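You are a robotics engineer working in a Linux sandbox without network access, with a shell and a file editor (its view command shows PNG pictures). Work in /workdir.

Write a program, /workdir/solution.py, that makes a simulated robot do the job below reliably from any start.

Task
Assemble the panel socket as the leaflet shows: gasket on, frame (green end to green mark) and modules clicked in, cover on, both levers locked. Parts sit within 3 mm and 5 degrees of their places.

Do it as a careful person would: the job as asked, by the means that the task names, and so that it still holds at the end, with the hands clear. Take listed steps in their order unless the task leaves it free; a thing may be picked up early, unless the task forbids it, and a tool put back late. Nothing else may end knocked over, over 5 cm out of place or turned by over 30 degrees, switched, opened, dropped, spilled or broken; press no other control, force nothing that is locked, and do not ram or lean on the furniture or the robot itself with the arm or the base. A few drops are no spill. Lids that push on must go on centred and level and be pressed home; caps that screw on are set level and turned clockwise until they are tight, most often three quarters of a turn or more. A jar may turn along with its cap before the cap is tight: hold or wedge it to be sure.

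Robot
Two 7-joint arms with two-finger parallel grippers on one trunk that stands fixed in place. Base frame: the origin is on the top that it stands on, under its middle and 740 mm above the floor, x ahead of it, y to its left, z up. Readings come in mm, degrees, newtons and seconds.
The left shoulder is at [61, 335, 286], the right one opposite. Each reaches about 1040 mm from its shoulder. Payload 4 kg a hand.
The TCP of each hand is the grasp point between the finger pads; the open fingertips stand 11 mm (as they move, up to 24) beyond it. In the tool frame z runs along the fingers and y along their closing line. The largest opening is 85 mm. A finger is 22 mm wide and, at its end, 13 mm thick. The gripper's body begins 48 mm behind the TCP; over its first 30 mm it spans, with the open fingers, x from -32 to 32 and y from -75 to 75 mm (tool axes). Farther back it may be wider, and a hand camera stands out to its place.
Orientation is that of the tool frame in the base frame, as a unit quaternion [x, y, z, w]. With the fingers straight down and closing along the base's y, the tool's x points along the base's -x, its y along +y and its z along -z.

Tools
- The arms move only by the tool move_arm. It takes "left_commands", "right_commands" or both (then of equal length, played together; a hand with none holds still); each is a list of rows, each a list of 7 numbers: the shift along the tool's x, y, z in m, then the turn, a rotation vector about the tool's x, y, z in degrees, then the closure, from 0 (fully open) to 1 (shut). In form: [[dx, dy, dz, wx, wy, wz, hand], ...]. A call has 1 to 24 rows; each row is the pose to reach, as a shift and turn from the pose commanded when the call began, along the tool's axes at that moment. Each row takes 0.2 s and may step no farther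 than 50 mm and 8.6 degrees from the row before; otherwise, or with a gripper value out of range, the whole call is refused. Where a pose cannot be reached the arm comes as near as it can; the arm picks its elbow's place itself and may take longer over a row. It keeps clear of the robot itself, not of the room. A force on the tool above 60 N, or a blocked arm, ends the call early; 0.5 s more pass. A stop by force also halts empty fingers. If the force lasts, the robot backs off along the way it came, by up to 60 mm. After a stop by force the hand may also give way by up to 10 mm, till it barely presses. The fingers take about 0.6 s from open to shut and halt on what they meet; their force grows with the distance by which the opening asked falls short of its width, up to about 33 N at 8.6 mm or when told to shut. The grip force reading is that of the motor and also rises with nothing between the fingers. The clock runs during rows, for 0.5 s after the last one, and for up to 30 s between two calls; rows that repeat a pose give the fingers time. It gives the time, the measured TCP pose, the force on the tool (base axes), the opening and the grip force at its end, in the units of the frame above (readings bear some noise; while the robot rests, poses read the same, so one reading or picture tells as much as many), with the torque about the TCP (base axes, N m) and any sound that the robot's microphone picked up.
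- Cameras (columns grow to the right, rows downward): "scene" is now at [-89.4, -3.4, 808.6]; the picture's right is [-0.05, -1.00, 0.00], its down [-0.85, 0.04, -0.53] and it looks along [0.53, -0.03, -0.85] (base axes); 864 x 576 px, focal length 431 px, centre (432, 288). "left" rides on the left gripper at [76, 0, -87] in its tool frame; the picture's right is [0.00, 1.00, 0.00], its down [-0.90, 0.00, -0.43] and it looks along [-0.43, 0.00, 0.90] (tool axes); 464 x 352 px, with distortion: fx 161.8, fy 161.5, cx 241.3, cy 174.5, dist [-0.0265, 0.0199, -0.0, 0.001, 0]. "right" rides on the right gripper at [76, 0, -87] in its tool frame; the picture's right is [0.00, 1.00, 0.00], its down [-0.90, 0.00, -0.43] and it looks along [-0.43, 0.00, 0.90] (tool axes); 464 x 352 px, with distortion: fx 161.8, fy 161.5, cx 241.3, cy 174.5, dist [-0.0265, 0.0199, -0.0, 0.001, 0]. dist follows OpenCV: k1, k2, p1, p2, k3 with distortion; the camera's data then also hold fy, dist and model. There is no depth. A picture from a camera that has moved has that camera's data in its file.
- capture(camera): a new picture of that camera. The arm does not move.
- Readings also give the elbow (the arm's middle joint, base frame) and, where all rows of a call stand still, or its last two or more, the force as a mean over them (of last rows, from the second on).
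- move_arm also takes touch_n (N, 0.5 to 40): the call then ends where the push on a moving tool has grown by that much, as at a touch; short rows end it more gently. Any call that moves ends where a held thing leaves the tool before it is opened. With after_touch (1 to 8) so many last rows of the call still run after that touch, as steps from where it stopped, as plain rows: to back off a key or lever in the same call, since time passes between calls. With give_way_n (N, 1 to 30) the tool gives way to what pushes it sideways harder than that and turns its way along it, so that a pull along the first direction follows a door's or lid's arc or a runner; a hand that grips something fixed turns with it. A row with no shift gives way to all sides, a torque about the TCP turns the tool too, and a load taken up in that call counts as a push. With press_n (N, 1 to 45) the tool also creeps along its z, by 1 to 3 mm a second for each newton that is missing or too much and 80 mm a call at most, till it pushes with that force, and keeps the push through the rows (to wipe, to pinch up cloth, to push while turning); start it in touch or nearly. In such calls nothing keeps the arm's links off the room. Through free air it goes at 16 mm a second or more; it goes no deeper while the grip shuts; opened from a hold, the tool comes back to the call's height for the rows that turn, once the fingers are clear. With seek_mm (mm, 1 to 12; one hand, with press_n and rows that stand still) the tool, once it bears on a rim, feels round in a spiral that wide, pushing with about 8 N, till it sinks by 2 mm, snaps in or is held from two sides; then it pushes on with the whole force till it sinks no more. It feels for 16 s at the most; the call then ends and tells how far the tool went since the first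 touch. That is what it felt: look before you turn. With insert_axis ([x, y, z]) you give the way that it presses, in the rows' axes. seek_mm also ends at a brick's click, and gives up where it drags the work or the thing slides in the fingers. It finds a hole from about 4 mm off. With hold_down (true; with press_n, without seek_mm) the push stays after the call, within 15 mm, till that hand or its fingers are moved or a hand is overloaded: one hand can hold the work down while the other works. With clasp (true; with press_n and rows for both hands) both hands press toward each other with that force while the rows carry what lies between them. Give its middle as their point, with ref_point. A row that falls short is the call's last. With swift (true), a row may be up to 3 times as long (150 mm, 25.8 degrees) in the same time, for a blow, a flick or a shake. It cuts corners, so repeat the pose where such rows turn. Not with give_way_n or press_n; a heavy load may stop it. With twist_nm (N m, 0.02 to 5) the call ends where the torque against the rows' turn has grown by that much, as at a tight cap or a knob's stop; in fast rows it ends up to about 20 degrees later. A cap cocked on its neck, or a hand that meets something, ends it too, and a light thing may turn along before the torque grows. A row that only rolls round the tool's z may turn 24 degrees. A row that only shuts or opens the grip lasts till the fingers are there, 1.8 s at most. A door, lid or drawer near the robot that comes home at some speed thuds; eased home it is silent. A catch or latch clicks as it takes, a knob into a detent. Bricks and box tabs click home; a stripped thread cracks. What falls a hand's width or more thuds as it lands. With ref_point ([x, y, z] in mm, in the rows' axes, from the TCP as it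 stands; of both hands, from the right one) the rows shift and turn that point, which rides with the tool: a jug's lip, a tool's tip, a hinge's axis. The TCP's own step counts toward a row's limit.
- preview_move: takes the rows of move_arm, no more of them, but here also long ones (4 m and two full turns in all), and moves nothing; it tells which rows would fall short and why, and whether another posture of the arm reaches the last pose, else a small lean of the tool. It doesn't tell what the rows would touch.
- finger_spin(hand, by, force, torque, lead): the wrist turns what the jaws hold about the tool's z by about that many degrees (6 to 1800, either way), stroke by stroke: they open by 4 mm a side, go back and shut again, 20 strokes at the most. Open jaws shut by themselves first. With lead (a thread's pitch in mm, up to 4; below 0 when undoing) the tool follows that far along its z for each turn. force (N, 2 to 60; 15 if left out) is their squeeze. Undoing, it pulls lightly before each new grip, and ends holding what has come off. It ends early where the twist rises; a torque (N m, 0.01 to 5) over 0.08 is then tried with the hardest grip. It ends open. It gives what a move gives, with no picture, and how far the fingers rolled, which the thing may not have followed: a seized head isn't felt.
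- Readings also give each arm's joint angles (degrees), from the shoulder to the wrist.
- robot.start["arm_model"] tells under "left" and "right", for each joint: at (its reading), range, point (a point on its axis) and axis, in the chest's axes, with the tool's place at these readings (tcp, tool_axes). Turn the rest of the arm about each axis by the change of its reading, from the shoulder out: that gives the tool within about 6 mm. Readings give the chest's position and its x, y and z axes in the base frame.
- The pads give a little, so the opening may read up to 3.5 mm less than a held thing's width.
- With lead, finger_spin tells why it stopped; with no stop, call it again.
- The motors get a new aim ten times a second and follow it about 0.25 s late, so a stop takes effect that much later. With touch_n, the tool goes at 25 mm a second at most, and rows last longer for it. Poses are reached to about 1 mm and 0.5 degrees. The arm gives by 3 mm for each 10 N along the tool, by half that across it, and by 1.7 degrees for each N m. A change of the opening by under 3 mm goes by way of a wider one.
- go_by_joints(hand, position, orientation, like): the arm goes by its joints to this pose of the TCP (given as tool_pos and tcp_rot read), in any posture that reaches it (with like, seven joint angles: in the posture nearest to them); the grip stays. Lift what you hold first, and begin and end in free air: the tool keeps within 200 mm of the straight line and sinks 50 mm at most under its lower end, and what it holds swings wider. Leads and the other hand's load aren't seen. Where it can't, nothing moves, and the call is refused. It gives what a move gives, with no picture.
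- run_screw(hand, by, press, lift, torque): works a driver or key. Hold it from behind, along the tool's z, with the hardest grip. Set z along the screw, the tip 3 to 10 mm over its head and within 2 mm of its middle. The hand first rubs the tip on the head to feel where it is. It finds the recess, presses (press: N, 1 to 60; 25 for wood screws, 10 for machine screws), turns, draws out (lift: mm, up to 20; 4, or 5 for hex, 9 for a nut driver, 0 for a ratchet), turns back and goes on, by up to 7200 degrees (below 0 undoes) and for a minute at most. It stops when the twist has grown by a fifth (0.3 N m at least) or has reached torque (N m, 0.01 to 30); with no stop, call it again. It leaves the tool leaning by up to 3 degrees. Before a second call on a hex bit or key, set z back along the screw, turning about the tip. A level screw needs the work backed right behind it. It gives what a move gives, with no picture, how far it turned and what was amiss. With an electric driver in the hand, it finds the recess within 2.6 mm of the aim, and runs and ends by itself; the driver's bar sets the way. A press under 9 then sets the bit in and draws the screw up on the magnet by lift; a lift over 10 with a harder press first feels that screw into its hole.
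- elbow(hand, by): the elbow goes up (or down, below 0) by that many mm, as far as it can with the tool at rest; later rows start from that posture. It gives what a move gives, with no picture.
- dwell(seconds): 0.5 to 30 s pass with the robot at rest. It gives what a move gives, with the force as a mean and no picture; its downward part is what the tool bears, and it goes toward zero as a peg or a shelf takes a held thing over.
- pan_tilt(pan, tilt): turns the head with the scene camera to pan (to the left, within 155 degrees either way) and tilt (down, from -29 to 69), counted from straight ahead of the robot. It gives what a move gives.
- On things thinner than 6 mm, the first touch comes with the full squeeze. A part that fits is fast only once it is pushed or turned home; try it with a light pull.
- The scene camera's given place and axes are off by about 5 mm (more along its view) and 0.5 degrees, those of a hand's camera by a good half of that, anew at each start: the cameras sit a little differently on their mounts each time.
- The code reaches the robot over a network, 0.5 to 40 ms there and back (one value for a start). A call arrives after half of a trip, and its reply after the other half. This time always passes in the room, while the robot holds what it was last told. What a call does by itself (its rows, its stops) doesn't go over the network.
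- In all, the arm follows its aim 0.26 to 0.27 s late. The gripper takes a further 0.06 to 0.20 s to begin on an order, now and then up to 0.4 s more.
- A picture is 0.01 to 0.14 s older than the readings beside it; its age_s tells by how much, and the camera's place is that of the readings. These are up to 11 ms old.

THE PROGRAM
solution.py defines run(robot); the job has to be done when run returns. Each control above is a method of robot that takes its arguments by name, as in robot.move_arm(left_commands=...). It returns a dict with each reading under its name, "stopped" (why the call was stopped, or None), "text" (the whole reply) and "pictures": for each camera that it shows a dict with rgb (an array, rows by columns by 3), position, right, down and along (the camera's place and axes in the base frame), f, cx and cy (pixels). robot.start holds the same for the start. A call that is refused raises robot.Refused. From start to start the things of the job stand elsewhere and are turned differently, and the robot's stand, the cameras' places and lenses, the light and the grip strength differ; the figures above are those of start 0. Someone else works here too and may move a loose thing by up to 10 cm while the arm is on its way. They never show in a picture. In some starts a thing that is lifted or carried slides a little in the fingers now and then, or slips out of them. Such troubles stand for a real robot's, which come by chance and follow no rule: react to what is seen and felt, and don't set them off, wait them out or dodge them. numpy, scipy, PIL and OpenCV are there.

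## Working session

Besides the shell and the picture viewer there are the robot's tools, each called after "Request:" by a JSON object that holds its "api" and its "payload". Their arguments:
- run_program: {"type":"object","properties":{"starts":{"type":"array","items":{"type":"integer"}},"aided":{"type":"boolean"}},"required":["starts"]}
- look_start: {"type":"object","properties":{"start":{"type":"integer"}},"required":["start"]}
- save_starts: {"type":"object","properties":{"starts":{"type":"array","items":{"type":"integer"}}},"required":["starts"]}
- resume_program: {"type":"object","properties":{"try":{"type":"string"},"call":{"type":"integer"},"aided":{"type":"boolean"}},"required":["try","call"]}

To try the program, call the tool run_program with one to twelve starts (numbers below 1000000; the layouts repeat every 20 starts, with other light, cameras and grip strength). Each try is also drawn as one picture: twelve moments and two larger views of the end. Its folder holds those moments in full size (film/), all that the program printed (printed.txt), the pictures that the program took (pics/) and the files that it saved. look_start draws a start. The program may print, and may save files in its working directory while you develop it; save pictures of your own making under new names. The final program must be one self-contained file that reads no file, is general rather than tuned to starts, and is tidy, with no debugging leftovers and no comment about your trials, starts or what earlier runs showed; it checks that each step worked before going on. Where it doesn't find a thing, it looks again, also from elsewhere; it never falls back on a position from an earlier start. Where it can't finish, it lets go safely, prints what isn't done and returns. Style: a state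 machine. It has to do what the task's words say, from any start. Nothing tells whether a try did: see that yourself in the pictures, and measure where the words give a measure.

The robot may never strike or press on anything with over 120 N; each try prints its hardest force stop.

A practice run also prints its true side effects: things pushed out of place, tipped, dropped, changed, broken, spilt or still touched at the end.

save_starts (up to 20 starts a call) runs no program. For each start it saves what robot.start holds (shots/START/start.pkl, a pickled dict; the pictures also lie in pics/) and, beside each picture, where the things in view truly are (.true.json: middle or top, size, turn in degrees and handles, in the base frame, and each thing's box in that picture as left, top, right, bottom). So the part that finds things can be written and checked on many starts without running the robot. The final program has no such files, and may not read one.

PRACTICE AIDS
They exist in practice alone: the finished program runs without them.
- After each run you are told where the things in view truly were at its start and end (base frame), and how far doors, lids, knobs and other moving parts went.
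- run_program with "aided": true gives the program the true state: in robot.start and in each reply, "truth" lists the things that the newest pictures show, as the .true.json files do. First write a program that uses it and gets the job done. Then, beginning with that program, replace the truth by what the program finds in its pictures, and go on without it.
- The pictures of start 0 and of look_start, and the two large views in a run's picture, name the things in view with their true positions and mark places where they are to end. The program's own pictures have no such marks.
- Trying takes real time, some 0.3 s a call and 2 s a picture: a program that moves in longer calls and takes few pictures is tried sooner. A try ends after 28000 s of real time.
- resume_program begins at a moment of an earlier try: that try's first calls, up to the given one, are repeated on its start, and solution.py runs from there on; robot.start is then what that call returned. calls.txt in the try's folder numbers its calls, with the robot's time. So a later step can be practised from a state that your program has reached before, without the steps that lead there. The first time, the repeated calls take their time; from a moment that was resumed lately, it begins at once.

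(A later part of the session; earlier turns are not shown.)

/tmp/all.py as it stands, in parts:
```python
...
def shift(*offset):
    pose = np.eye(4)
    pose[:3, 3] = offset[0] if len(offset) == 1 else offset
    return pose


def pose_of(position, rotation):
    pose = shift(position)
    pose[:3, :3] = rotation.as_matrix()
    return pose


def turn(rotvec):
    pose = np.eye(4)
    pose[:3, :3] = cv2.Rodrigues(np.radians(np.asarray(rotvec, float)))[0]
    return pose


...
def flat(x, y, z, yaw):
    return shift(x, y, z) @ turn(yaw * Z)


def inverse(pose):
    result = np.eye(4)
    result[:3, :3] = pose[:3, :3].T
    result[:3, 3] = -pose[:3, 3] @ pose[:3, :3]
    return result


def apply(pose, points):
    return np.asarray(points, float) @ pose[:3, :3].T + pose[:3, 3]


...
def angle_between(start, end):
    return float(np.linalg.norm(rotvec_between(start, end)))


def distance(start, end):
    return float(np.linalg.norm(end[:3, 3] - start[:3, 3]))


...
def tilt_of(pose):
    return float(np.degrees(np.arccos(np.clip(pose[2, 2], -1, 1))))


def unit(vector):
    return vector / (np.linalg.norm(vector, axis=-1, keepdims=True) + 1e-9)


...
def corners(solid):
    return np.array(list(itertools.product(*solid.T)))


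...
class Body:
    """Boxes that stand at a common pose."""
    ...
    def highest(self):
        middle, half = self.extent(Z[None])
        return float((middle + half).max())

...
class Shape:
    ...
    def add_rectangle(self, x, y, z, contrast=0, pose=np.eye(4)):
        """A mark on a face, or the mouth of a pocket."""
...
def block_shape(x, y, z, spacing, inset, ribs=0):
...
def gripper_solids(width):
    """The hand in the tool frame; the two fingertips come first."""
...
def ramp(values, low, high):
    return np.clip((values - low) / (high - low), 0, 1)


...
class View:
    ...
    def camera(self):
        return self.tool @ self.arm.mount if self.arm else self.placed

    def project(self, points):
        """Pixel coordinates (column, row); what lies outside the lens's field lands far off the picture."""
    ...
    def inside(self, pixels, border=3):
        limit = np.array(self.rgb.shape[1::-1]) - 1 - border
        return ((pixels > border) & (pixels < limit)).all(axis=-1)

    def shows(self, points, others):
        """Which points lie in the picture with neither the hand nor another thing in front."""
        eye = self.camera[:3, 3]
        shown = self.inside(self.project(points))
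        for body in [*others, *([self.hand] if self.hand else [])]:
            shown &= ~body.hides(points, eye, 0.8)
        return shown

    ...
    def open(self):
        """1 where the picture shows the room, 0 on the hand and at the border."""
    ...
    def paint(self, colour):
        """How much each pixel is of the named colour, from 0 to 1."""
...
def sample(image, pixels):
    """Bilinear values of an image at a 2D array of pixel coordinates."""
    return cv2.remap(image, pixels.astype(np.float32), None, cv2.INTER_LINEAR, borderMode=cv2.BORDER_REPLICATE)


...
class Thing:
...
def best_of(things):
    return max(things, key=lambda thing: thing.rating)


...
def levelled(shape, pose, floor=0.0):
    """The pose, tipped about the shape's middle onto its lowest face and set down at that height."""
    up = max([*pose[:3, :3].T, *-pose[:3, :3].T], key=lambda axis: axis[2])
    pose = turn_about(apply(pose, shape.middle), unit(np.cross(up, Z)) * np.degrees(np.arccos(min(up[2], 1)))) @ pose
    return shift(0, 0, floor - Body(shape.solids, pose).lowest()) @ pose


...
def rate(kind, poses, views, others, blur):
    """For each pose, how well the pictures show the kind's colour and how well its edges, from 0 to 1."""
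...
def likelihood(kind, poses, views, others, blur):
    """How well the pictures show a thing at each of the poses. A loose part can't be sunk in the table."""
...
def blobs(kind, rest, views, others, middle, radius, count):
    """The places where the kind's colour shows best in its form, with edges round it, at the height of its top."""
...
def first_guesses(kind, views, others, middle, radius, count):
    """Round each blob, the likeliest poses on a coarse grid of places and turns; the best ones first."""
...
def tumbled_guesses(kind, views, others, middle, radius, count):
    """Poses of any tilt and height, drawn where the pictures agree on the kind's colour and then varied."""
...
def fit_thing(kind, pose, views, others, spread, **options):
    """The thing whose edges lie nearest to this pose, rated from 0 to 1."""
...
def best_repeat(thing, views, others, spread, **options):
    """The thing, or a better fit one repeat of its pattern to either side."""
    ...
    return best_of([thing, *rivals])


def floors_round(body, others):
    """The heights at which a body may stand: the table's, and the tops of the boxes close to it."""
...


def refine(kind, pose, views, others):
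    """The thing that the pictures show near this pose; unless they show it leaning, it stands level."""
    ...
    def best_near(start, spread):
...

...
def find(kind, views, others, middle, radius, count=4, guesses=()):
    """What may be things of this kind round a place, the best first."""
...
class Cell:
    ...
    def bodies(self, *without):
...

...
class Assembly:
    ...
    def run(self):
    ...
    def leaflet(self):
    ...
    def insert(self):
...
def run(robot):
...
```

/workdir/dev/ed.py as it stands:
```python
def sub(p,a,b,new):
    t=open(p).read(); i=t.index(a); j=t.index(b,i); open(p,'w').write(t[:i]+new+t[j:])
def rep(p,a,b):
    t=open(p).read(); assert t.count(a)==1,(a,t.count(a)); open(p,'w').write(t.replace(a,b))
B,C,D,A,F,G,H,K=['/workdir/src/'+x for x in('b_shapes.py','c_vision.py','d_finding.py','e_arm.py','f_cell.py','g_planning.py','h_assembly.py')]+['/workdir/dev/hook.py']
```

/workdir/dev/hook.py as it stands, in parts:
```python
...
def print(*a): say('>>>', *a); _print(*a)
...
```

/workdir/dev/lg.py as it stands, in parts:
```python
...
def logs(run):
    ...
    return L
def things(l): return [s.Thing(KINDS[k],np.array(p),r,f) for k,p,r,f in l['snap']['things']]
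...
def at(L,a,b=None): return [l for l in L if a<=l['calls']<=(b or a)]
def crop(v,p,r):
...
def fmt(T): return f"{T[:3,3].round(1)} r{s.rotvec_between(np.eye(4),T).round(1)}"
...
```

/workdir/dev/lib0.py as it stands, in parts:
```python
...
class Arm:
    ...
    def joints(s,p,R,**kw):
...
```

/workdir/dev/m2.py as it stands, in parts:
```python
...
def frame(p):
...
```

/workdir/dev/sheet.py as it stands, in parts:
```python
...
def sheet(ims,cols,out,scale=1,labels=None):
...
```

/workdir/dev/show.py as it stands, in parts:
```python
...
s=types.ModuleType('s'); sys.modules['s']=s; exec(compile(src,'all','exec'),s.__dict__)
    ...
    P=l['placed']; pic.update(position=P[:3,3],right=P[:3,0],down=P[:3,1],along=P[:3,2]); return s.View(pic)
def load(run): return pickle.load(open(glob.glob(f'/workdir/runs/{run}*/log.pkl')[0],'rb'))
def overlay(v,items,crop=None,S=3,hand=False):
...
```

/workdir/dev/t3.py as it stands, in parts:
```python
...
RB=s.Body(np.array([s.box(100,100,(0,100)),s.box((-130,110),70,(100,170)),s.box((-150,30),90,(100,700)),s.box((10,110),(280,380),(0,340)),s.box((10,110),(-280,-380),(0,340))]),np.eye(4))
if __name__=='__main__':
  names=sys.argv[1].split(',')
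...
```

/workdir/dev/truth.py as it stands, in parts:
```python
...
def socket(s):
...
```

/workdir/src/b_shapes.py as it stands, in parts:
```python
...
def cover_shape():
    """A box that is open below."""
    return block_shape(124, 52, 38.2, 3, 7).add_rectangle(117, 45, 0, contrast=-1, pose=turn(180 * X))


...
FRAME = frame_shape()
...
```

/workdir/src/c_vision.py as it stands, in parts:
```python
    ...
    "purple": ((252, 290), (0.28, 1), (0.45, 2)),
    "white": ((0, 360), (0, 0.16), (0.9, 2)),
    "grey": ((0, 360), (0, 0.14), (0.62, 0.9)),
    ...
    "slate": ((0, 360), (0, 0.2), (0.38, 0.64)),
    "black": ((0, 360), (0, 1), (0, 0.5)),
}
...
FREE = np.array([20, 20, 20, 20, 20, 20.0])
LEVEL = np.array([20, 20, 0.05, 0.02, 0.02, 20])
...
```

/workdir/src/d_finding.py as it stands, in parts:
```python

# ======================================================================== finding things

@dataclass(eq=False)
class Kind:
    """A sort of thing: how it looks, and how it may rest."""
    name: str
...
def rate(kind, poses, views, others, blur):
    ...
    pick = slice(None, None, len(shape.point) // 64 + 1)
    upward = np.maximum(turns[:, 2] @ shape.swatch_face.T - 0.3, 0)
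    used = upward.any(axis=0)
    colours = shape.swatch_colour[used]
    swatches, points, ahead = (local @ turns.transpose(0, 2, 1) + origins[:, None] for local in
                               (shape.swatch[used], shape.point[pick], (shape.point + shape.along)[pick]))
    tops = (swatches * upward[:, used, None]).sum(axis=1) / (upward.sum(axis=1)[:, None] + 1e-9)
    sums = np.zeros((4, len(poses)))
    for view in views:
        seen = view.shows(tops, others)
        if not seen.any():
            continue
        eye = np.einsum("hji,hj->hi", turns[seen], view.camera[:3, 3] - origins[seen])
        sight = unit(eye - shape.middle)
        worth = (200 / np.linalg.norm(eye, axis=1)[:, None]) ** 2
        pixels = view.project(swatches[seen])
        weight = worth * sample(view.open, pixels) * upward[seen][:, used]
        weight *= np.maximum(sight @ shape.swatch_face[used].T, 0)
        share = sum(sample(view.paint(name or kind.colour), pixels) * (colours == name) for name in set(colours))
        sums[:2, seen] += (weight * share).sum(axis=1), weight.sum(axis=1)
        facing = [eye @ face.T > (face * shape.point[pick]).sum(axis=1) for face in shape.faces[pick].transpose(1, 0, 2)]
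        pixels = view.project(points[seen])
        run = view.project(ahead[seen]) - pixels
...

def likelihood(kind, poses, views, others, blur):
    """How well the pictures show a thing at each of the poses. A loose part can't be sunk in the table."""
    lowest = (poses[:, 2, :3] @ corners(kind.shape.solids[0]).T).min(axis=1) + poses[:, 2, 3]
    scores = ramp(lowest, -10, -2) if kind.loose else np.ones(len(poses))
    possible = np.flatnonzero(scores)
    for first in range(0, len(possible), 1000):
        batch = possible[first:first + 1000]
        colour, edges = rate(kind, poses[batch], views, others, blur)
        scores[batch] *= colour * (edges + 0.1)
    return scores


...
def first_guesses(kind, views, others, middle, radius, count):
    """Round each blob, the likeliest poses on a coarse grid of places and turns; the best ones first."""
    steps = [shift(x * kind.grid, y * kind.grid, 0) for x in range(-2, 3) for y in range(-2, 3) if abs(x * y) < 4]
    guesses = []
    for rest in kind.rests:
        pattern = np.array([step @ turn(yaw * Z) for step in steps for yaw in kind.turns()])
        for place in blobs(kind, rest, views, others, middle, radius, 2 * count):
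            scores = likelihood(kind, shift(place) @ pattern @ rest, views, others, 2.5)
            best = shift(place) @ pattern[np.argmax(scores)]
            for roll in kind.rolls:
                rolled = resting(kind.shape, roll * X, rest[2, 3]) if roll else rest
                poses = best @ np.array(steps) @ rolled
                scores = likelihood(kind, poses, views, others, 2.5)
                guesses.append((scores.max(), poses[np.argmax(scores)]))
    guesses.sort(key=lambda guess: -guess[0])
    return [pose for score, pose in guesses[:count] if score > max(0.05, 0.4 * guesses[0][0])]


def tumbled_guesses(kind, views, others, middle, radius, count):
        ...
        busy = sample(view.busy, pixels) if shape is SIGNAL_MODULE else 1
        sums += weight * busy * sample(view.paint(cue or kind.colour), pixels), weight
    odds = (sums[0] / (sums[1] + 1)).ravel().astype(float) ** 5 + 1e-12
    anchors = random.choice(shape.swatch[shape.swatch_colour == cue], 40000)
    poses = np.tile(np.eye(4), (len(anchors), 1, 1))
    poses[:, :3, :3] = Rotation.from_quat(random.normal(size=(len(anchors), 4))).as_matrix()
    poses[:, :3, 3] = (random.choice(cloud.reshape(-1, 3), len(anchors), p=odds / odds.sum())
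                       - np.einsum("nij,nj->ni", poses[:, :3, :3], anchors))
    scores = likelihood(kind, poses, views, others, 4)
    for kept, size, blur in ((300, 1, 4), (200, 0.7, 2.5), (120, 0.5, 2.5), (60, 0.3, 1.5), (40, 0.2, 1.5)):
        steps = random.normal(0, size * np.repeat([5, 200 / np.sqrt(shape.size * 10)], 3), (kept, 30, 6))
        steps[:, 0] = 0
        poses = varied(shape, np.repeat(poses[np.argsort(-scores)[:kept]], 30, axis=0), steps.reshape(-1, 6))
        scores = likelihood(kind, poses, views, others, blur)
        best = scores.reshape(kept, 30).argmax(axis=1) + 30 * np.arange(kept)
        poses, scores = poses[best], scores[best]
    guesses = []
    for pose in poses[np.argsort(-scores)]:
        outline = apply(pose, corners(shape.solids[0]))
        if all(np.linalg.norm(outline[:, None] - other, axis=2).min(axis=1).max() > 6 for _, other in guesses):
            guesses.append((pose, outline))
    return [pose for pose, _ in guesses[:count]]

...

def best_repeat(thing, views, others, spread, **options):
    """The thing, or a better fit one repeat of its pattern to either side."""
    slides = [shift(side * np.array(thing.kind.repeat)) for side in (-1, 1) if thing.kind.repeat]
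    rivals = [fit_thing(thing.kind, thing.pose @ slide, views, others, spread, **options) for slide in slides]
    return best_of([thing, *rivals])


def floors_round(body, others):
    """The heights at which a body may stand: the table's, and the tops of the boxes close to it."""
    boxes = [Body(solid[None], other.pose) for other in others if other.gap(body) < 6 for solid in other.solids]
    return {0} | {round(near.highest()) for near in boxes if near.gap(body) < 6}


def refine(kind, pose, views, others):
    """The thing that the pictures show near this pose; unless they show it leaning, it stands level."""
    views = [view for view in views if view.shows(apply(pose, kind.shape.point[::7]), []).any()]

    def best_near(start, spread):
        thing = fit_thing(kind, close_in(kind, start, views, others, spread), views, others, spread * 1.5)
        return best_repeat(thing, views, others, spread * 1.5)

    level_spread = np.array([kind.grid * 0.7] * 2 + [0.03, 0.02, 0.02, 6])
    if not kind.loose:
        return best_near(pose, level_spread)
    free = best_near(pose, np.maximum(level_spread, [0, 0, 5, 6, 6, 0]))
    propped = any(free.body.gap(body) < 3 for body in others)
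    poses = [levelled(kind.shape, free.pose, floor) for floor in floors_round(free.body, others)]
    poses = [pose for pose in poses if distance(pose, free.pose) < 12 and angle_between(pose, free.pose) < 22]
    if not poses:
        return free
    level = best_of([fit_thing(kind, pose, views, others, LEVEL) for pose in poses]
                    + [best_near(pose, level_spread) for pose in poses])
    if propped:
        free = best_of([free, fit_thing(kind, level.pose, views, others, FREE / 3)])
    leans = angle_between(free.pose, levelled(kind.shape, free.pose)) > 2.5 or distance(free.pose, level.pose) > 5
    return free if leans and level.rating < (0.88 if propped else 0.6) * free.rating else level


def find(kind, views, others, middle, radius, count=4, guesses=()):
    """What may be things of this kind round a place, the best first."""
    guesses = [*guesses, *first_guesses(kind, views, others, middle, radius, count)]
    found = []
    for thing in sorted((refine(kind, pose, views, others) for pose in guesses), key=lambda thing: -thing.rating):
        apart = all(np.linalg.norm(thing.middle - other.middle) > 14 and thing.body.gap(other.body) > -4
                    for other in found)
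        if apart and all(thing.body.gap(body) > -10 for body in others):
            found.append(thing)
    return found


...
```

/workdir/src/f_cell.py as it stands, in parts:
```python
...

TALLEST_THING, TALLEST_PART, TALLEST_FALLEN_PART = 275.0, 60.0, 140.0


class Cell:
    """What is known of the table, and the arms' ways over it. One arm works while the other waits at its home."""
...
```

View /workdir/dev/v.png

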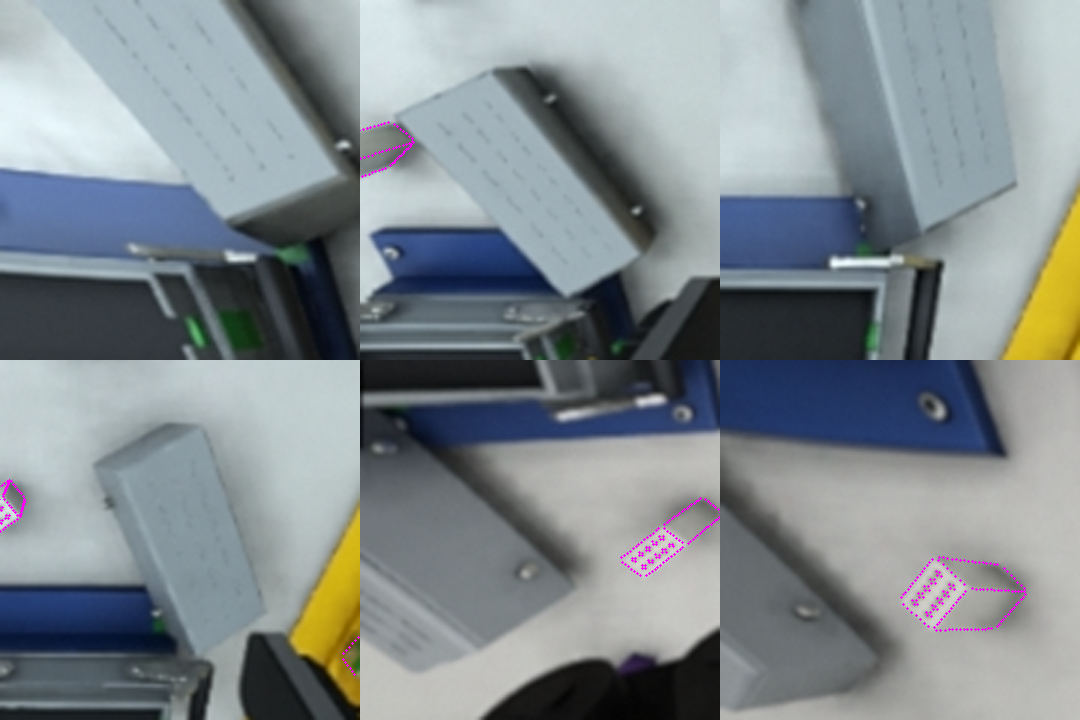

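```bash
cd /workdir && cat > dev/w2.py <<'E'
from lg import *
L=logs('026_start26'); J=pickle.load(open('runs/026_start26/joints.pkl','rb'))
l=at(L,440,450)[0]; lf=things(l)[1]; true=s.Body(s.LEAFLET.solids,leaflet(L[3]['truth'])); print(fmt(s.inverse(true.pose)@lf.pose))
for c,k,*arms in J:
    if 440<=c<=472 or 686<=c<=714:
        for side,(p,q,j,e) in zip('lr',arms):
            T=s.pose_of(p,s.Rotation.from_quat(q)); w=s.apply(T,-310*s.Z); G=s.gripper_solids(60)
            gaps=[s.Body(g[None],T).gap(true) for g in G]
            pts=np.linspace(w,e,12); fg=min(s.Body(np.array([s.box(1,1,1)]),s.shift(x)).gap(true) for x in pts)
            if min(gaps)<60 or fg<110: print(c,k[:6],side,np.round(p),'lean%.0f'%(180-s.tilt_of(T)),'hand %.0f (%d)'%(min(gaps),np.argmin(gaps)),'forearm axis %.0f'%fg,w.round(),np.round(e))
E
python3 dev/w2.py; sed -n '446,470p' runs/026_start26/calls.txt | cut -c1-100 | head -5
```

```text
[-4.8  0.9 -1.4] r[ 0.  -0.6 -0.3]
441 move_a r [ 379. -206.  101.] lean0 hand 40 (1) forearm axis 207 [ 380. -207.  411.] [ 271. -384.  645.]
442 dwell r [ 379. -206.  101.] lean0 hand 40 (1) forearm axis 207 [ 380. -207.  411.] [ 271. -384.  645.]
445 move_a r [218. -45. 101.] lean0 hand 42 (0) forearm axis 223 [218. -45. 411.] [ 269. -254.  645.]
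446 dwell r [218. -45. 101.] lean0 hand 42 (0) forearm axis 223 [218. -45. 411.] [ 268. -248.  643.]
452 move_a r [350. -66.  41.] lean30 hand 60 (0) forearm axis 263 [261.  59. 310.] [ 355. -150.  523.]
460 move_a r [ 481. -227.   49.] lean59 hand 42 (5) forearm axis 205 [325. -11. 207.] [ 82.  81. 383.]
461 dwell r [ 481. -227.   50.] lean59 hand 42 (5) forearm axis 205 [325. -11. 208.] [ 81.  80. 387.]
463 move_a r [ 480. -225.   29.] lean59 hand 33 (5) forearm axis 197 [324.  -9. 187.] [ 84.  81. 368.]
464 move_a r [ 480. -223.   25.] lean59 hand 31 (5) forearm axis 194 [323.  -8. 184.] [ 79.  84. 362.]
465 move_a r [ 480. -224.   26.] lean60 hand 31 (5) forearm axis 194 [322.  -8. 183.] [ 81.  83. 363.]
466 move_a r [ 463. -201.   43.] lean60 hand 43 (5) forearm axis 195 [305.  15. 200.] [ 53.  81. 375.]
687 move_a r [ 349. -178.   92.] lean0 hand 20 (1) forearm axis 217 [ 350. -179.  401.] [ 178. -184.  664.]
688 move_a r [ 346. -176.   91.] lean0 hand 20 (1) forearm axis 217 [ 346. -176.  401.] [ 173. -184.  667.]
689 dwell r [ 346. -176.   91.] lean0 hand 20 (1) forearm axis 217 [ 346. -176.  401.] [ 173. -184.  667.]
692 move_a r [ 486. -248.   62.] lean30 hand 37 (5) forearm axis 172 [ 543. -392.  331.] [ 360. -346.  582.]
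693 dwell r [ 486. -248.   63.] lean30 hand 37 (5) forearm axis 172 [ 543. -392.  332.] [ 358. -344.  578.]
695 move_a r [ 478. -230.   28.] lean30 hand 26 (5) forearm axis 159 [ 536. -373.  297.] [ 375. -334.  562.]
696 move_a r [ 479. -230.   28.] lean30 hand 27 (5) forearm axis 160 [ 537. -374.  297.] [ 375. -337.  563.]
697 move_a r [ 479. -231.   28.] lean30 hand 27 (5) forearm axis 160 [ 537. -374.  297.] [ 375. -337.  563.]
698 move_a r [ 481. -230.   80.] lean30 hand 54 (11) forearm axis 187 [ 538. -374.  349.] [ 347. -333.  593.]
699 dwell r [ 481. -230.   80.] lean30 hand 54 (11) forearm axis 187 [ 538. -373.  349.] [ 347. -331.  594.]
703 move_a r [361. -90.  48.] lean60 hand 24 (12) forearm axis 19 [ 459. -339.  205.] [ 355. -628.  262.]
704 dwell r [361. -90.  49.] lean60 hand 24 (12) forearm axis 20 [ 460. -339.  205.] [ 357. -630.  261.]
706 move_a r [360. -90.  29.] lean59 hand 16 (12) forearm axis 15 [ 460. -337.  187.] [ 356. -624.  252.]
707 move_a r [361. -90.  24.] lean59 hand 14 (12) forearm axis 16 [ 460. -338.  182.] [ 355. -627.  248.]
708 move_a r [361. -90.  24.] lean59 hand 14 (12) forearm axis 16 [ 460. -338.  182.] [ 355. -627.  248.]
709 move_a r [ 372. -117.   41.] lean59 hand 14 (12) forearm axis 28 [ 471. -365.  199.] [ 338. -645.  256.]
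446 834.4 s dwell
447 834.4 s capture
448 860.8 s preview_move
449 865.4 s move_arm
450 866.5 s dwell
```

```bash
cd /workdir && cat > dev/w3.py <<'E'
from lg import *
import glob
R=[]
for f in sorted(glob.glob('runs/02[156]*/joints.pkl')):
    for c,k,*arms in pickle.load(open(f,'rb')):
        if k!='move_arm' or c<8: continue
        for sg,(p,q,j,e) in zip((1,-1),arms):
            T=s.pose_of(p,s.Rotation.from_quat(q)); w=s.apply(T,-310*s.Z); d=np.array(e)-w
            if p[2]>370: continue
            sh=np.array([60,330*sg,286]); u=s.unit((sh-w)*[1,1,0]); 
            R.append((180-s.tilt_of(T),np.degrees(np.arcsin(d[2]/np.linalg.norm(d))),w[2],np.linalg.norm(d),np.cross(u,d)[2]*sg,np.linalg.norm(sh-w)))
R=np.array(R); print(len(R))
for lo,hi in((0,5),(5,20),(20,33),(33,50),(50,70)):
    m=(R[:,0]>=lo)&(R[:,0]<hi); print(lo,hi,m.sum(),'elev',np.percentile(R[m,1],[0,1,5,50]).round(),'wristz',np.percentile(R[m,2],[0,50]).round(),'side',np.percentile(R[m,4],[0,5,50,95,100]).round())
for lo,hi in((150,220),(220,260),(260,300),(300,340),(340,400),(400,600)):
    m=(R[:,2]>=lo)&(R[:,2]<hi); print('wz',lo,hi,m.sum(),'elev',np.percentile(R[m,1],[0,1,5,50]).round())
E
python3 dev/w3.py; python3 - <<'E'
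import sys; sys.path.insert(0,'/workdir/dev')
from lg import *
for st in range(20):
    x,y,a=TR.socket(st); T=TR.things(st); lf=[t for t in T if t['name']=='leaflet']
    print(st,round(x),round(y),round(a),lf and (lf[0]['centre'][:2],lf[0]['yaw']))
E
```

```text
3470
0 5 3015 elev [-14.   1.   8.  27.] wristz [341. 438.] side [-270. -164.  -57.  127.  277.]
5 20 273 elev [-2.  4.  8. 30.] wristz [330. 437.] side [-256. -189.  -25.  128.  262.]
20 33 116 elev [ 0.  0.  1. 33.] wristz [296. 376.] side [-247. -176.  -95.  133.  171.]
33 50 14 elev [44. 44. 44. 54.] wristz [247. 265.] side [-216. -213. -130.  -51.  -51.]
50 70 52 elev [ 9. 10. 11. 51.] wristz [176. 193.] side [-291. -291.  -14.  245.  247.]
wz 150 220 46 elev [ 9. 10. 10. 47.]
wz 220 260 11 elev [46. 46. 46. 67.]
wz 260 300 27 elev [40. 40. 40. 57.]
wz 300 340 31 elev [14. 14. 14. 44.]
wz 340 400 537 elev [ 7.  9. 14. 36.]
wz 400 600 2731 elev [-3.  1.  8. 26.]
0 460 -36 45 ([224.0, 242.0], 48.0)
1 530 36 45 ([335.0, 354.0], 51.0)
2 460 36 135 ([272.0, -271.0], 143.0)
3 460 36 135 ([259.0, -216.0], 144.0)
4 389 36 135 ([269.0, -262.0], 128.0)
5 530 -36 135 ([321.0, -328.0], 133.0)
6 460 36 135 ([269.0, -264.0], 135.0)
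7 530 -36 135 ([274.0, -294.0], 133.0)
8 530 -36 135 ([253.0, -249.0], 136.0)
9 460 36 135 ([228.0, -247.0], 131.0)
10 460 -36 45 ([317.0, 264.0], 56.0)
11 460 36 135 ([285.0, -305.0], 133.0)
12 530 36 45 ([319.0, 321.0], 50.0)
13 530 -36 135 ([338.0, -293.0], 143.0)
14 530 -36 135 ([219.0, -209.0], 130.0)
15 530 -36 135 ([243.0, -258.0], 132.0)
16 530 -36 135 ([305.0, -314.0], 135.0)
17 530 -36 135 ([222.0, -239.0], 134.0)
18 460 36 135 ([227.0, -240.0], 132.0)
19 460 176 45 ([287.0, 519.0], 32.0)
```

```bash
cd /workdir && ls runs/02*/log.pkl | wc -l; ls runs/02[1-5]*/log.pkl | tr '\n' ' '; cp -r src dev/src_v6a; cat > dev/bench.py <<'E'
"""bench.py MODE [filter] : MODE = survey | look | search"""
from lg import *
import glob, itertools, os
from multiprocessing import Pool
NAME={'gasket':'gasket','cover':'cover','frame':'frame'}
def truths(ls,kind):
    w=kind.name.split()[0]; out=[]
    for l in ls:
        for t in l['truth']:
            if w in t['name'] and (w!='socket') and not any(np.linalg.norm(np.subtract(t['centre'],u['centre']))<3 for u in out): out.append(t)
    return out
def judge(th,T):
    if not T: return 99,'n/a'
    t=min(T,key=lambda t:np.linalg.norm(th.middle-t['centre'])); d=th.middle-t['centre']
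    ax=lambda a:min(a%90,90-a%90)
    return np.linalg.norm(d),f"{th.rating:.2f} d{np.linalg.norm(d):.1f} t{s.tilt_of(th.pose):.0f}/{t.get('tilt')}"
def groups(L,tag):
    out=[]
    for k,g in itertools.groupby(L,key=lambda l:(l['tag'],l['snap']['floor'],l['snap']['part'],l['snap']['left'],len(l['snap']['things']))):
        if k[0]==tag: out.append(list(g))
    return out
def survey(run):
    L=logs(run); G=groups(L,'survey')[0]; V=[l['view'] for l in G]; T=things(G[0]); out=[]; t0=time.time()
    for kind in (s.BOARD_KIND,s.STAND_KIND,s.FRAME_KIND,s.COVER_KIND,s.GASKET_KIND,*s.MODULE_KINDS):
        n=2 if kind.colour=='white' else 1
        F=s.find(kind,V,[s.ROBOT]+[t.body for t in T],s.apply(T[0].pose,60*s.Y),480,4*n); TT=truths(G,kind)
        for f in F[:n]:
            d,txt=judge(f,TT); bad=d>5 or f.rating<.3
            if bad or f.rating<.45: out.append(('!!' if bad else '')+kind.name[:3]+' '+txt)
        if len(F)<n: out.append('!!'+kind.name[:3]+' none')
        if len(F)>n and F[n].rating>.2: out.append(kind.name[:3]+' rival '+judge(F[n],TT)[1])
        T+=[f for f in F[:n] if f.rating>(.3 if kind.loose else .15)]
    return [f'{run} {time.time()-t0:.0f}s '+' | '.join(out)]
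def look(run):
    L=logs(run); out=[]; ds=[]; seen=[]; t0=time.time()
    for G in groups(L,'look'):
        G=G[:2]; T=things(G[0]); i=G[0]['snap']['part']
        if i is None or len(G)<2: continue
        p=T[i]; TT=truths(G,p.kind)
        if any(k is p.kind and np.linalg.norm(m-p.middle)<2 for k,m in seen): continue
        seen.append((p.kind,p.middle))
        F=s.find(p.kind,[l['view'] for l in G],[s.ROBOT]+[t.body for t in T if t is not p],p.middle,float(os.environ.get('RAD',25)),int(os.environ.get('CNT',3)),[p.pose])
        d,txt=judge(F[0],TT) if F else (99,'none'); ds.append(d)
        if d>3 or F[0].rating<.5: out.append(f"{run} {G[0]['calls']} {p.kind.name} {txt}")
    return out+[f'{run} n{len(ds)} med{np.median(ds):.2f} {time.time()-t0:.0f}s']
def lost_kind(G):
    T=things(G[0]); order=[s.GASKET_KIND,s.FRAME_KIND]+[{k.colour[0]:k for k in s.MODULE_KINDS}[x] for x in 'owbwpy']+[s.COVER_KIND]
    return order[9-G[0]['snap']['left']]
def search(run):
    L=logs(run); out=[]
    for G in groups(L,'search'):
        if G[0]['snap']['floor']<100: continue
        G=G[:6]; kind=lost_kind(G); T=things(G[0]); V=[l['view'] for l in G]; O=[s.ROBOT]+[t.body for t in T]
        if os.environ.get('KIND','') not in kind.name: continue
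        TT=[t for t in truths(G,kind) if not any(x.kind is kind and np.linalg.norm(x.middle-t['centre'])<8 for x in T)]
        if not TT: continue
        wide=np.ptp([l['tool'][:2,3] for l in G],axis=0).max()>400
        mid,rad=(s.apply(T[0].pose,60*s.Y),480) if wide else (np.array(TT[-1]['centre'])+[40,-30,0],170)
        t0=time.time(); g=s.tumbled_guesses(kind,V,O,mid,rad,10); t1=time.time(); F=s.find(kind,V,O,mid,rad,8,g)
        J=[judge(f,TT) for f in F[:3]]; ok='  ' if J and J[0][0]<4 else ' ?' if any(j[0]<8 for j in J) else '!!'
        out.append(f"{ok} {run[4:]} {G[0]['calls']} {'W' if wide else ' '} {kind.name[:6]} z{TT[-1]['centre'][2]:.0f} {t1-t0:.0f}+{time.time()-t1:.0f}s "+' | '.join(j[1] for j in J[:2]))
    return out
if __name__=='__main__':
    runs=[f.split('/')[-2] for f in sorted(glob.glob('/workdir/runs/0[2-9]*/log.pkl'))]
    import re
    runs=[r for r in runs if re.search(sys.argv[2],r)]
    def go(r):
        try: return globals()[sys.argv[1]](r+'/../'+r if 0 else r)
        except Exception as e:
            import traceback; return [r+' '+traceback.format_exc()[-300:]]
    with Pool(2,maxtasksperchild=1) as p:
        for o in p.imap(go,runs):
            for x in o: print(x,flush=True)
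E
sed -i "s#runs/{run}\*/log.pkl#runs/{run}/log.pkl#" dev/show.py; grep -n "def load" dev/show.py; export OMP_NUM_THREADS=1 OPENBLAS_NUM_THREADS=1; (SRC=/workdir/dev/src_v6a timeout 570 python3 dev/bench.py survey '^02[16]')
```

```text
24
runs/021_start0/log.pkl runs/021_start10/log.pkl runs/021_start13/log.pkl runs/021_start14/log.pkl runs/021_start15/log.pkl runs/021_start18/log.pkl runs/021_start19/log.pkl runs/021_start2/log.pkl runs/021_start3/log.pkl runs/021_start4/log.pkl runs/021_start8/log.pkl runs/021_start9/log.pkl runs/025_start36/log.pkl 17:def load(run): return pickle.load(open(glob.glob(f'/workdir/runs/{run}/log.pkl')[0],'rb'))
35:def loadset(st):
021_start0 45s boa 0.40 d0.5 t0/0 | !!yel 0.17 d604.8 t90/0
021_start10 41s yel rival 0.21 d597.8 t90/0 | blu 0.41 d0.6 t0/0 | whi rival 0.23 d199.0 t20/0
021_start13 50s fra rival 0.23 d566.8 t16/19 | yel rival 0.24 d648.3 t90/0 | whi rival 0.26 d243.7 t0/0
021_start14 57s pur 0.45 d0.3 t0/0
021_start15 47s boa 0.41 d0.6 t0/0
021_start18 44s ora 0.44 d2.3 t0/0 | !!blu 0.30 d1.0 t0/0 | pur 0.38 d0.4 t0/0
021_start19 26s !!boa 0.11 d7.9 t0/0 | yel rival 0.24 d180.1 t85/0 | blu 0.39 d0.4 t0/0 | !!whi 0.55 d434.7 t100/0
021_start2 30s !!boa 0.50 d10.0 t0/0 | fra rival 0.20 d203.5 t0/0 | yel rival 0.23 d596.4 t13/0
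021_start3 42s whi 0.42 d2.1 t90/90
021_start4 41s !!yel 0.19 d609.4 t90/0 | blu 0.43 d1.1 t0/0
021_start8 62s boa 0.45 d0.7 t0/0 | fra rival 0.28 d328.7 t8/16
021_start9 61s !!boa 0.50 d7.4 t0/0 | fra rival 0.39 d188.4 t0/0 | !!whi 0.10 d181.9 t91/0
026_start23 51s 
026_start25 51s yel rival 0.29 d367.2 t90/0
026_start26 55s yel rival 0.29 d371.7 t88/0
026_start27 51s !!cov 0.03 d35.2 t0/19
026_start29 51s fra rival 0.23 d185.4 t5/0 | !!whi 0.05 d224.5 t90/0
026_start31 49s !!fra 0.72 d16.3 t15/14 | fra rival 0.26 d360.6 t0/14 | yel rival 0.34 d594.9 t90/0
026_start32 60s !!ora 0.23 d1.3 t0/0 | yel rival 0.28 d269.9 t99/0 | !!blu 0.30 d1.3 t0/0 | pur 0.42 d1.3 t0/0 | !!whi 0.11 d195.7 t85/0
026_start34 48s pur 0.44 d0.7 t0/0 | !!whi 0.11 d392.5 t91/0
026_start37 55s yel rival 0.24 d341.3 t84/0 | whi rival 0.26 d370.8 t4/0
026_start39 52s !!boa 0.18 d7.8 t0/0 | blu 0.43 d0.6 t0/0
```

```bash
cd /workdir && cat > /tmp/e.py <<'E'
import sys; sys.path.insert(0,'/workdir/dev')
from ed import *
rep(D,'''    for view in views:
        pixels = view.project(grid)
        weight = sample(view.open, pixels) * (200 / np.linalg.norm(grid - view.camera[:3, 3], axis=2)) ** 2
        share = sample(view.paint(kind.colour), pixels)
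        hit = weight * share > 0.02
        weight[hit] *= view.shows(grid[hit], others)
''','''    shares = [sample(view.paint(kind.colour), view.project(grid)) for view in views]
    hit = sum(shares, sums[0]) > 0.05
    for view, share in zip(views, shares):
        pixels = view.project(grid)
        weight = sample(view.open, pixels) * (200 / np.linalg.norm(grid - view.camera[:3, 3], axis=2)) ** 2
        weight[hit] *= view.shows(grid[hit], others)
''')
E
python3 /tmp/e.py; cat > dev/w4.py <<'E'
from bench import *
ims=[]
for run,name in [x.split(':') for x in sys.argv[1:]]:
    L=logs(run); G=groups(L,'survey')[0]; V=[l['view'] for l in G]; T=things([l for l in L if l['tag']=='look'][0])
    kind=[k for k in KINDS if name in k.name][0]; O=[s.ROBOT]+[t.body for t in T if KINDS.index(t.kind)<KINDS.index(kind)]
    mid=s.apply(T[0].pose,60*s.Y); n=8 if name=='white' else 4
    B=[s.blobs(kind,r,V,O,mid,480,60) for r in kind.rests]; F=s.find(kind,V,O,mid,480,n)
    for t in truths(G,kind):
        d=[np.linalg.norm(f.middle-t['centre']) for f in F]
        if F and min(d)<4 and F[np.argmin(d)].rating>.45: continue
        rank=[[int(i) for i in np.flatnonzero(np.linalg.norm(b[:,:2]-t['centre'][:2],axis=1)<15)] for b in B]
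        print(run,name,t['centre'],t['tilt'],'blob rank',rank,'found',[(round(f.rating,2),round(x)) for f,x in zip(F,d)][:3])
        ims+=[overlay(v,[],crop(v,t['centre'],28),4)*int(v.inside(v.project(np.array(t['centre'],float)))) for v in V[:6]]+[np.zeros((224,224,3),np.uint8)]*(6-len(V))
sheet([i.astype(np.uint8) for i in ims],6,'dev/v.png',1)
E
python3 dev/w4.py 021_start0:yel 021_start4:yel 021_start19:white 021_start9:white 026_start29:white 026_start32:white 026_start34:white
```

```text
021_start0 yel [157.0, -214.0, 17.0] 0 blob rank [[0], [1]] found [(0.13, 614), (0.13, 666), (0.12, 601)]
021_start4 yel [518.0, -276.0, 17.0] 0 blob rank [[0], [3]] found [(0.18, 609), (0.1, 523), (0.03, 555)]
021_start19 white [272.0, 256.0, 17.0] 0 blob rank [[], [3, 4]] found [(0.81, 320), (0.55, 435), (0.13, 16)]
021_start9 white [525.0, -31.0, 17.0] 0 blob rank [[27], []] found [(0.81, 216), (0.1, 384), (0.07, 229)]
026_start29 white [525.0, -31.0, 17.0] 0 blob rank [[], []] found [(0.65, 215), (0.05, 224), (0.03, 349)]
026_start32 white [231.0, -87.0, 17.0] 0 blob rank [[0], [3]] found [(0.53, 362), (0.11, 430), (0.05, 494)]
026_start34 white [522.0, -139.0, 17.0] 0 blob rank [[1], []] found [(0.8, 57), (0.04, 361), (0.04, 391)]
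```

View /workdir/dev/v.png

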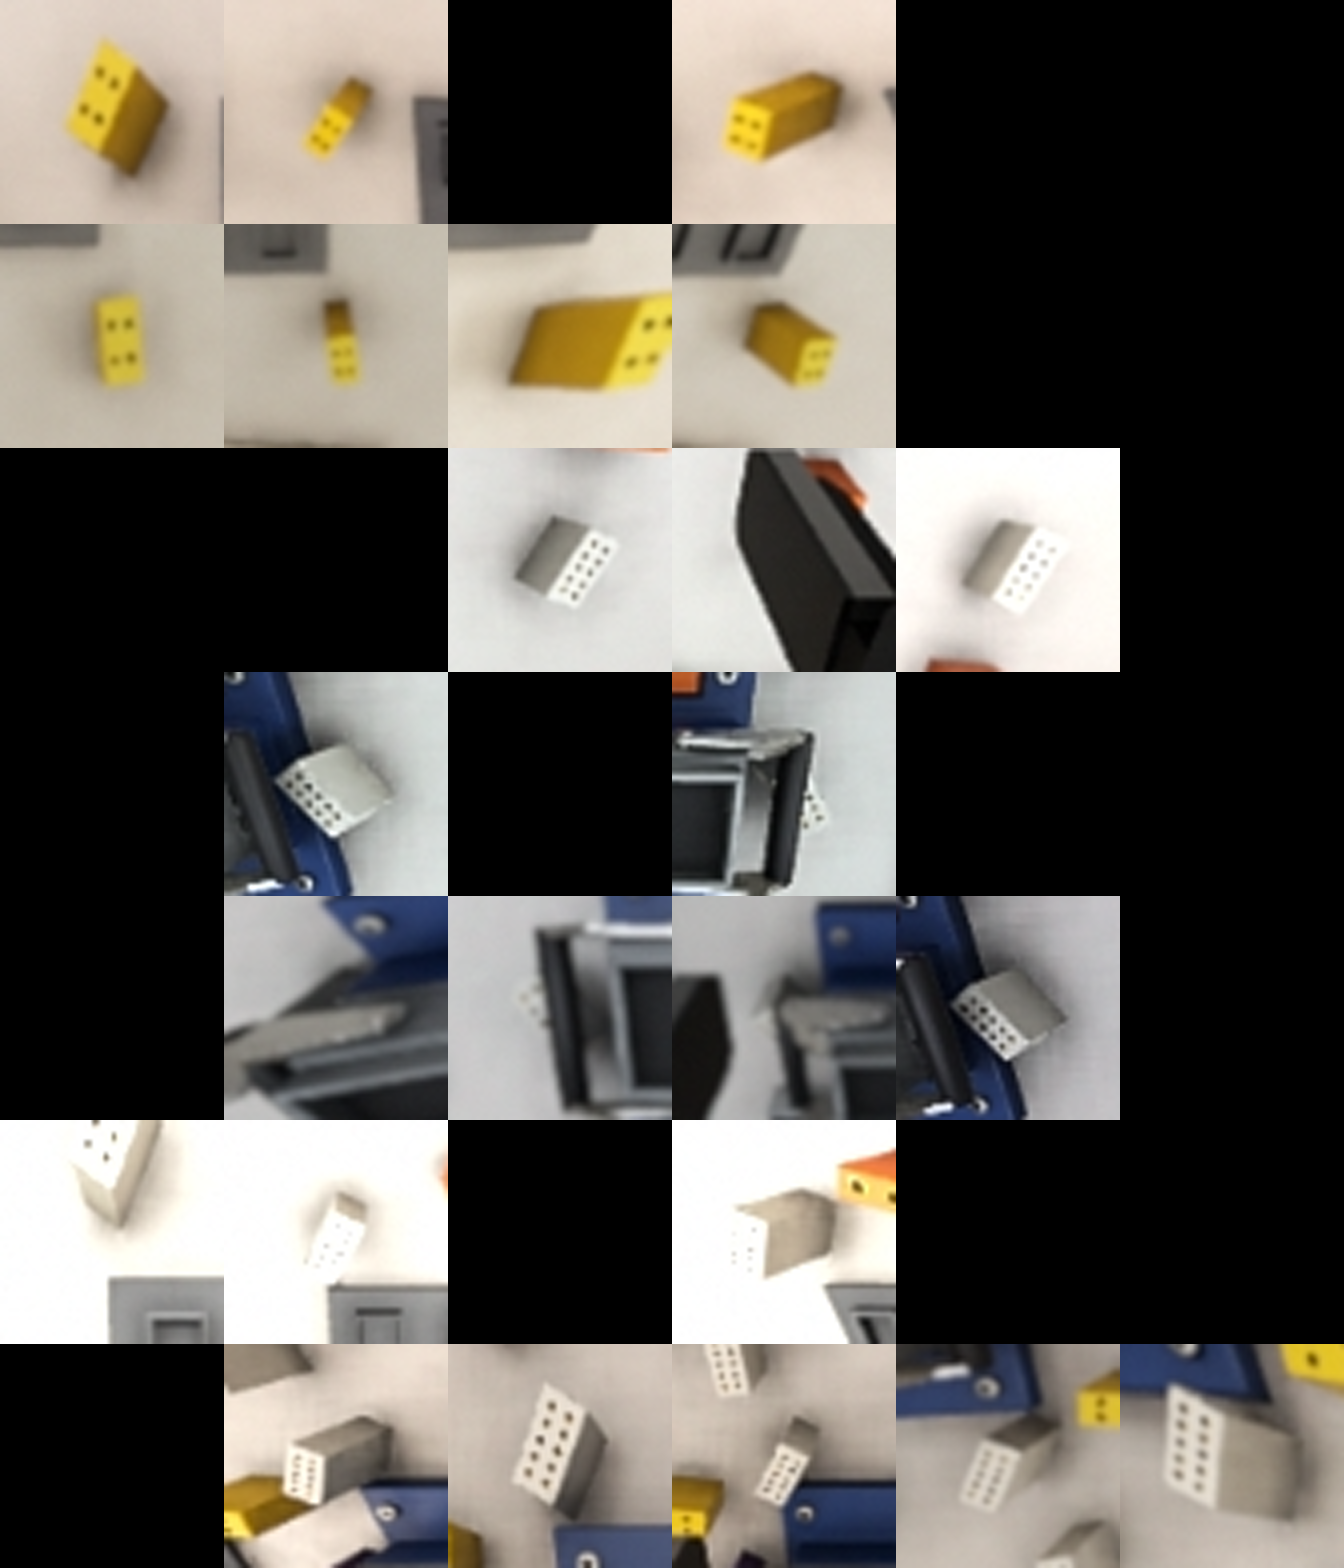

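```bash
cd /workdir && cat > dev/w5.py <<'E'
from bench import *
for run,name,p in (('021_start0','yel',(157,-214,17)),('021_start4','yel',(518,-276,17)),('026_start32','white',(231,-87,17)),('026_start34','white',(522,-139,17)),('021_start19','white',(272,256,17)),('026_start29','white',(525,-31,17))):
    L=logs(run); G=groups(L,'survey')[0]; V=[l['view'] for l in G]; T=things([l for l in L if l['tag']=='look'][0])
    kind=[k for k in KINDS if name in k.name][0]; O=[s.ROBOT]+[t.body for t in T if KINDS.index(t.kind)<KINDS.index(kind)]
    mid=s.apply(T[0].pose,60*s.Y); n=8 if name=='white' else 4
    t=min(truths(G,kind),key=lambda t:np.linalg.norm(np.subtract(t['centre'],p))); P=s.flat(*t['centre'][:2],0,t['yaw'])
    print(run,'true',np.round(s.rate(kind,P[None],V,O,2.5),2).ravel().tolist(),'refined %.2f'%s.refine(kind,P,V,O).rating, 'gaps',min(round(s.Body(kind.shape.solids,P).gap(b)) for b in O))
    print('   ',[(round(float(s.likelihood(kind,g[None],V,O,2.5)[0]),2),round(np.linalg.norm(s.apply(g,kind.shape.middle)-p))) for g in s.first_guesses(kind,V,O,mid,480,n)])
    print('   near',[(round(float(s.likelihood(kind,g[None],V,O,2.5)[0]),2),round(np.linalg.norm(s.apply(g,kind.shape.middle)-p)),round(s.refine(kind,g,V,O).rating,2)) for g in s.first_guesses(kind,V,O,np.array(p),25,3)])
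E
python3 dev/w5.py
```

```text
021_start0 true [0.81, 0.49] refined 0.54 gaps 21
    [(0.47, 642), (0.44, 615), (0.44, 662), (0.4, 604)]
   near [(0.38, 4, 0.54), (0.22, 10, 0.12)]
021_start4 true [0.89, 0.55] refined 0.60 gaps 19
    [(0.57, 553), (0.5, 609), (0.5, 609), (0.46, 524)]
   near [(0.43, 2, 0.6), (0.21, 12, 0.16)]
026_start32 true [0.77, 0.19] refined 0.48 gaps 12
    [(0.32, 597), (0.29, 495), (0.29, 503), (0.27, 362), (0.27, 434), (0.27, 214), (0.26, 363), (0.24, 626)]
   near [(0.23, 1, 0.47), (0.2, 11, 0.13)]
026_start34 true [0.98, 0.24] refined 0.77 gaps 3
    [(0.4, 359), (0.38, 430), (0.36, 57), (0.34, 202), (0.33, 398), (0.32, 310), (0.32, 195), (0.31, 412)]
   near [(0.25, 2, 0.77), (0.14, 10, 0.13)]
021_start19 true [0.99, 0.26] refined 0.92 gaps 29
    [(0.39, 445), (0.34, 438), (0.28, 320), (0.26, 277), (0.26, 307), (0.25, 324), (0.24, 454), (0.24, 13)]
   near [(0.24, 11, 0.34), (0.24, 11, 0.36), (0.19, 18, 0.24)]
026_start29 true [0.25, 0.27] refined 0.14 gaps 4
    [(0.4, 214), (0.34, 353), (0.3, 153), (0.25, 167), (0.25, 225), (0.25, 364), (0.24, 290), (0.24, 104)]
   near [(0.13, 22, 0.07), (0.11, 39, 0.05)]
```

```bash
cd /workdir && cat > /tmp/e.py <<'E'
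import sys; sys.path.insert(0,'/workdir/dev')
from ed import *
rep(D,'''                guesses.append((scores.max(), poses[np.argmax(scores)]))
    guesses.sort(key=lambda guess: -guess[0])
    return [pose for score, pose in guesses[:count] if score > max(0.05, 0.4 * guesses[0][0])]
''','''                if scores.max() > 0.05:
                    rough = fit_thing(kind, poses[np.argmax(scores)], views, others, LEVEL / 4, reaches=(4, 3, 2))
                    guesses.append((scores.max() * (rough.rating + 0.1), poses[np.argmax(scores)]))
    guesses.sort(key=lambda guess: -guess[0])
    return [pose for score, pose in guesses[:count] if score > 0.15 * guesses[0][0]]
''')
sub(D,'def best_repeat','def floors_round','''def best_repeat(thing, views, others, spread):
    """The thing, or a better fit some repeats of its pattern to either side."""
    for side in (-1, 1) if thing.kind.repeat else ():
        for _ in range(3):
            rival = fit_thing(thing.kind, thing.pose @ shift(side * np.array(thing.kind.repeat)), views, others, spread)
            if rival.rating <= thing.rating:
                break
            thing = rival
    return thing


def obstacles(kind, others):
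    """The bodies that a thing of this kind can't be sunk in; a module may be in a pocket of the frame."""
    return [body for body in others if not (kind.is_module and body.solids is FRAME.solids)]


def sinking(thing, others):
    """How deep a thing would be in other bodies."""
    return max([0] + [-thing.body.gap(body) for body in obstacles(thing.kind, others)])


def restfulness(kind, poses, others):
    """For each pose, from 0 to 1, how well a part there touches the table or a low thing without being sunk in it."""
    shape = kind.shape
    rim = np.vstack([corners(shape.solids[0]), shape.point[::len(shape.point) // 24 + 1]])
    points = rim @ poses[:, :3, :3].transpose(0, 2, 1) + poses[:, None, :3, 3]
    least = points[..., 2].min(axis=1)
    for body in obstacles(kind, others):
        for solid in body.solids if body.highest() < TALLEST_FALLEN_PART else ():
            outside = np.abs(apply(inverse(body.pose), points) - solid.mean(axis=0)) - np.ptp(solid, axis=0) / 2
            least = np.minimum(least, outside.max(axis=2).min(axis=1))
    return ramp(least, -10, -3) * ramp(-least, -25, -10)


''')
rep(D,'''    lowest = (poses[:, 2, :3] @ corners(kind.shape.solids[0]).T).min(axis=1) + poses[:, 2, 3]
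    scores = ramp(lowest, -10, -2) if kind.loose else np.ones(len(poses))
''','''    lowest = (poses[:, 2, :3] @ corners(kind.shape.solids[0]).T).min(axis=1) + poses[:, 2, 3]
    scores = prior * (ramp(lowest, -10, -2) if kind.loose else np.ones(len(poses)))
''')
rep(D,'def likelihood(kind, poses, views, others, blur):','def likelihood(kind, poses, views, others, blur, prior=1.0):')
rep(D,'''    scores = likelihood(kind, poses, views, others, 4)
''','''    scores = likelihood(kind, poses, views, others, 4, restfulness(kind, poses, others))
''')
rep(D,'''        scores = likelihood(kind, poses, views, others, blur)
        best = scores.reshape''','''        scores = likelihood(kind, poses, views, others, blur, restfulness(kind, poses, others))
        best = scores.reshape''')
sub(D,'    free = best_near(pose, np.maximum','def find(kind','''    free_spread = np.maximum(level_spread, [0, 0, 5, 6, 6, 0])
    free = best_near(pose, free_spread)
    propped = any(free.body.gap(body) < 3 for body in others)
    if propped:
        free = best_of([free, fit_thing(kind, pose, views, others, FREE / 3), best_near(free.pose, free_spread * 1.4)])
    poses = [levelled(kind.shape, free.pose, floor) for floor in floors_round(free.body, others)]
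    poses = [pose for pose in poses if distance(pose, free.pose) < 12 and angle_between(pose, free.pose) < 22]
    if not poses:
        return free
    level = best_of([fit_thing(kind, pose, views, others, LEVEL) for pose in poses]
                    + [best_near(pose, level_spread) for pose in poses])
    if propped:
        free = best_of([free, fit_thing(kind, level.pose, views, others, FREE / 3)])
    leans = angle_between(free.pose, levelled(kind.shape, free.pose)) > 2.5 or distance(free.pose, level.pose) > 5
    sunk = sinking(level, others) > sinking(free, others) + 3
    return free if leans and level.rating < (1.4 if sunk else 0.88 if propped else 0.6) * free.rating else level


''')
rep(D,'''        if apart and all(thing.body.gap(body) > -10 for body in others):''','''        if apart and sinking(thing, others) < 10:''')
rep(D,'''# ======================================================================== finding things
''','''# ======================================================================== finding things

TALLEST_THING, TALLEST_PART, TALLEST_FALLEN_PART = 275.0, 60.0, 140.0

''')
rep(F,'''TALLEST_THING, TALLEST_PART, TALLEST_FALLEN_PART = 275.0, 60.0, 140.0


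''','')
rep(C,'''"white": ((0, 360), (0, 0.16), (0.9, 2)),''','''"white": ((0, 360), (0, 0.16), (0.82, 2)),''')
rep(C,'''    "black":''','''    "shade": ((0, 360), (0, 0.25), (0.15, 0.72)),
    "black":''')
rep(B,'''    return block_shape(124, 52, 38.2, 3, 7).add_rectangle(117, 45, 0, contrast=-1, pose=turn(180 * X))''','''    shape = block_shape(124, 52, 38.2, 3, 7).add_rectangle(117, 45, 0, contrast=-1, pose=turn(180 * X))
    shape.swatch_colour = np.where(shape.swatch_face[:, 2] < 0, "shade", "")
    return shape''')
E
python3 /tmp/e.py; export OMP_NUM_THREADS=1 OPENBLAS_NUM_THREADS=1; (python3 dev/bench.py survey '^02[16]' > /tmp/sv.txt; cat /tmp/sv.txt)
```

```text
Still running in the background as job /tmp/bash_jobs.1000/913bd2fded27 (pid 11786).
```

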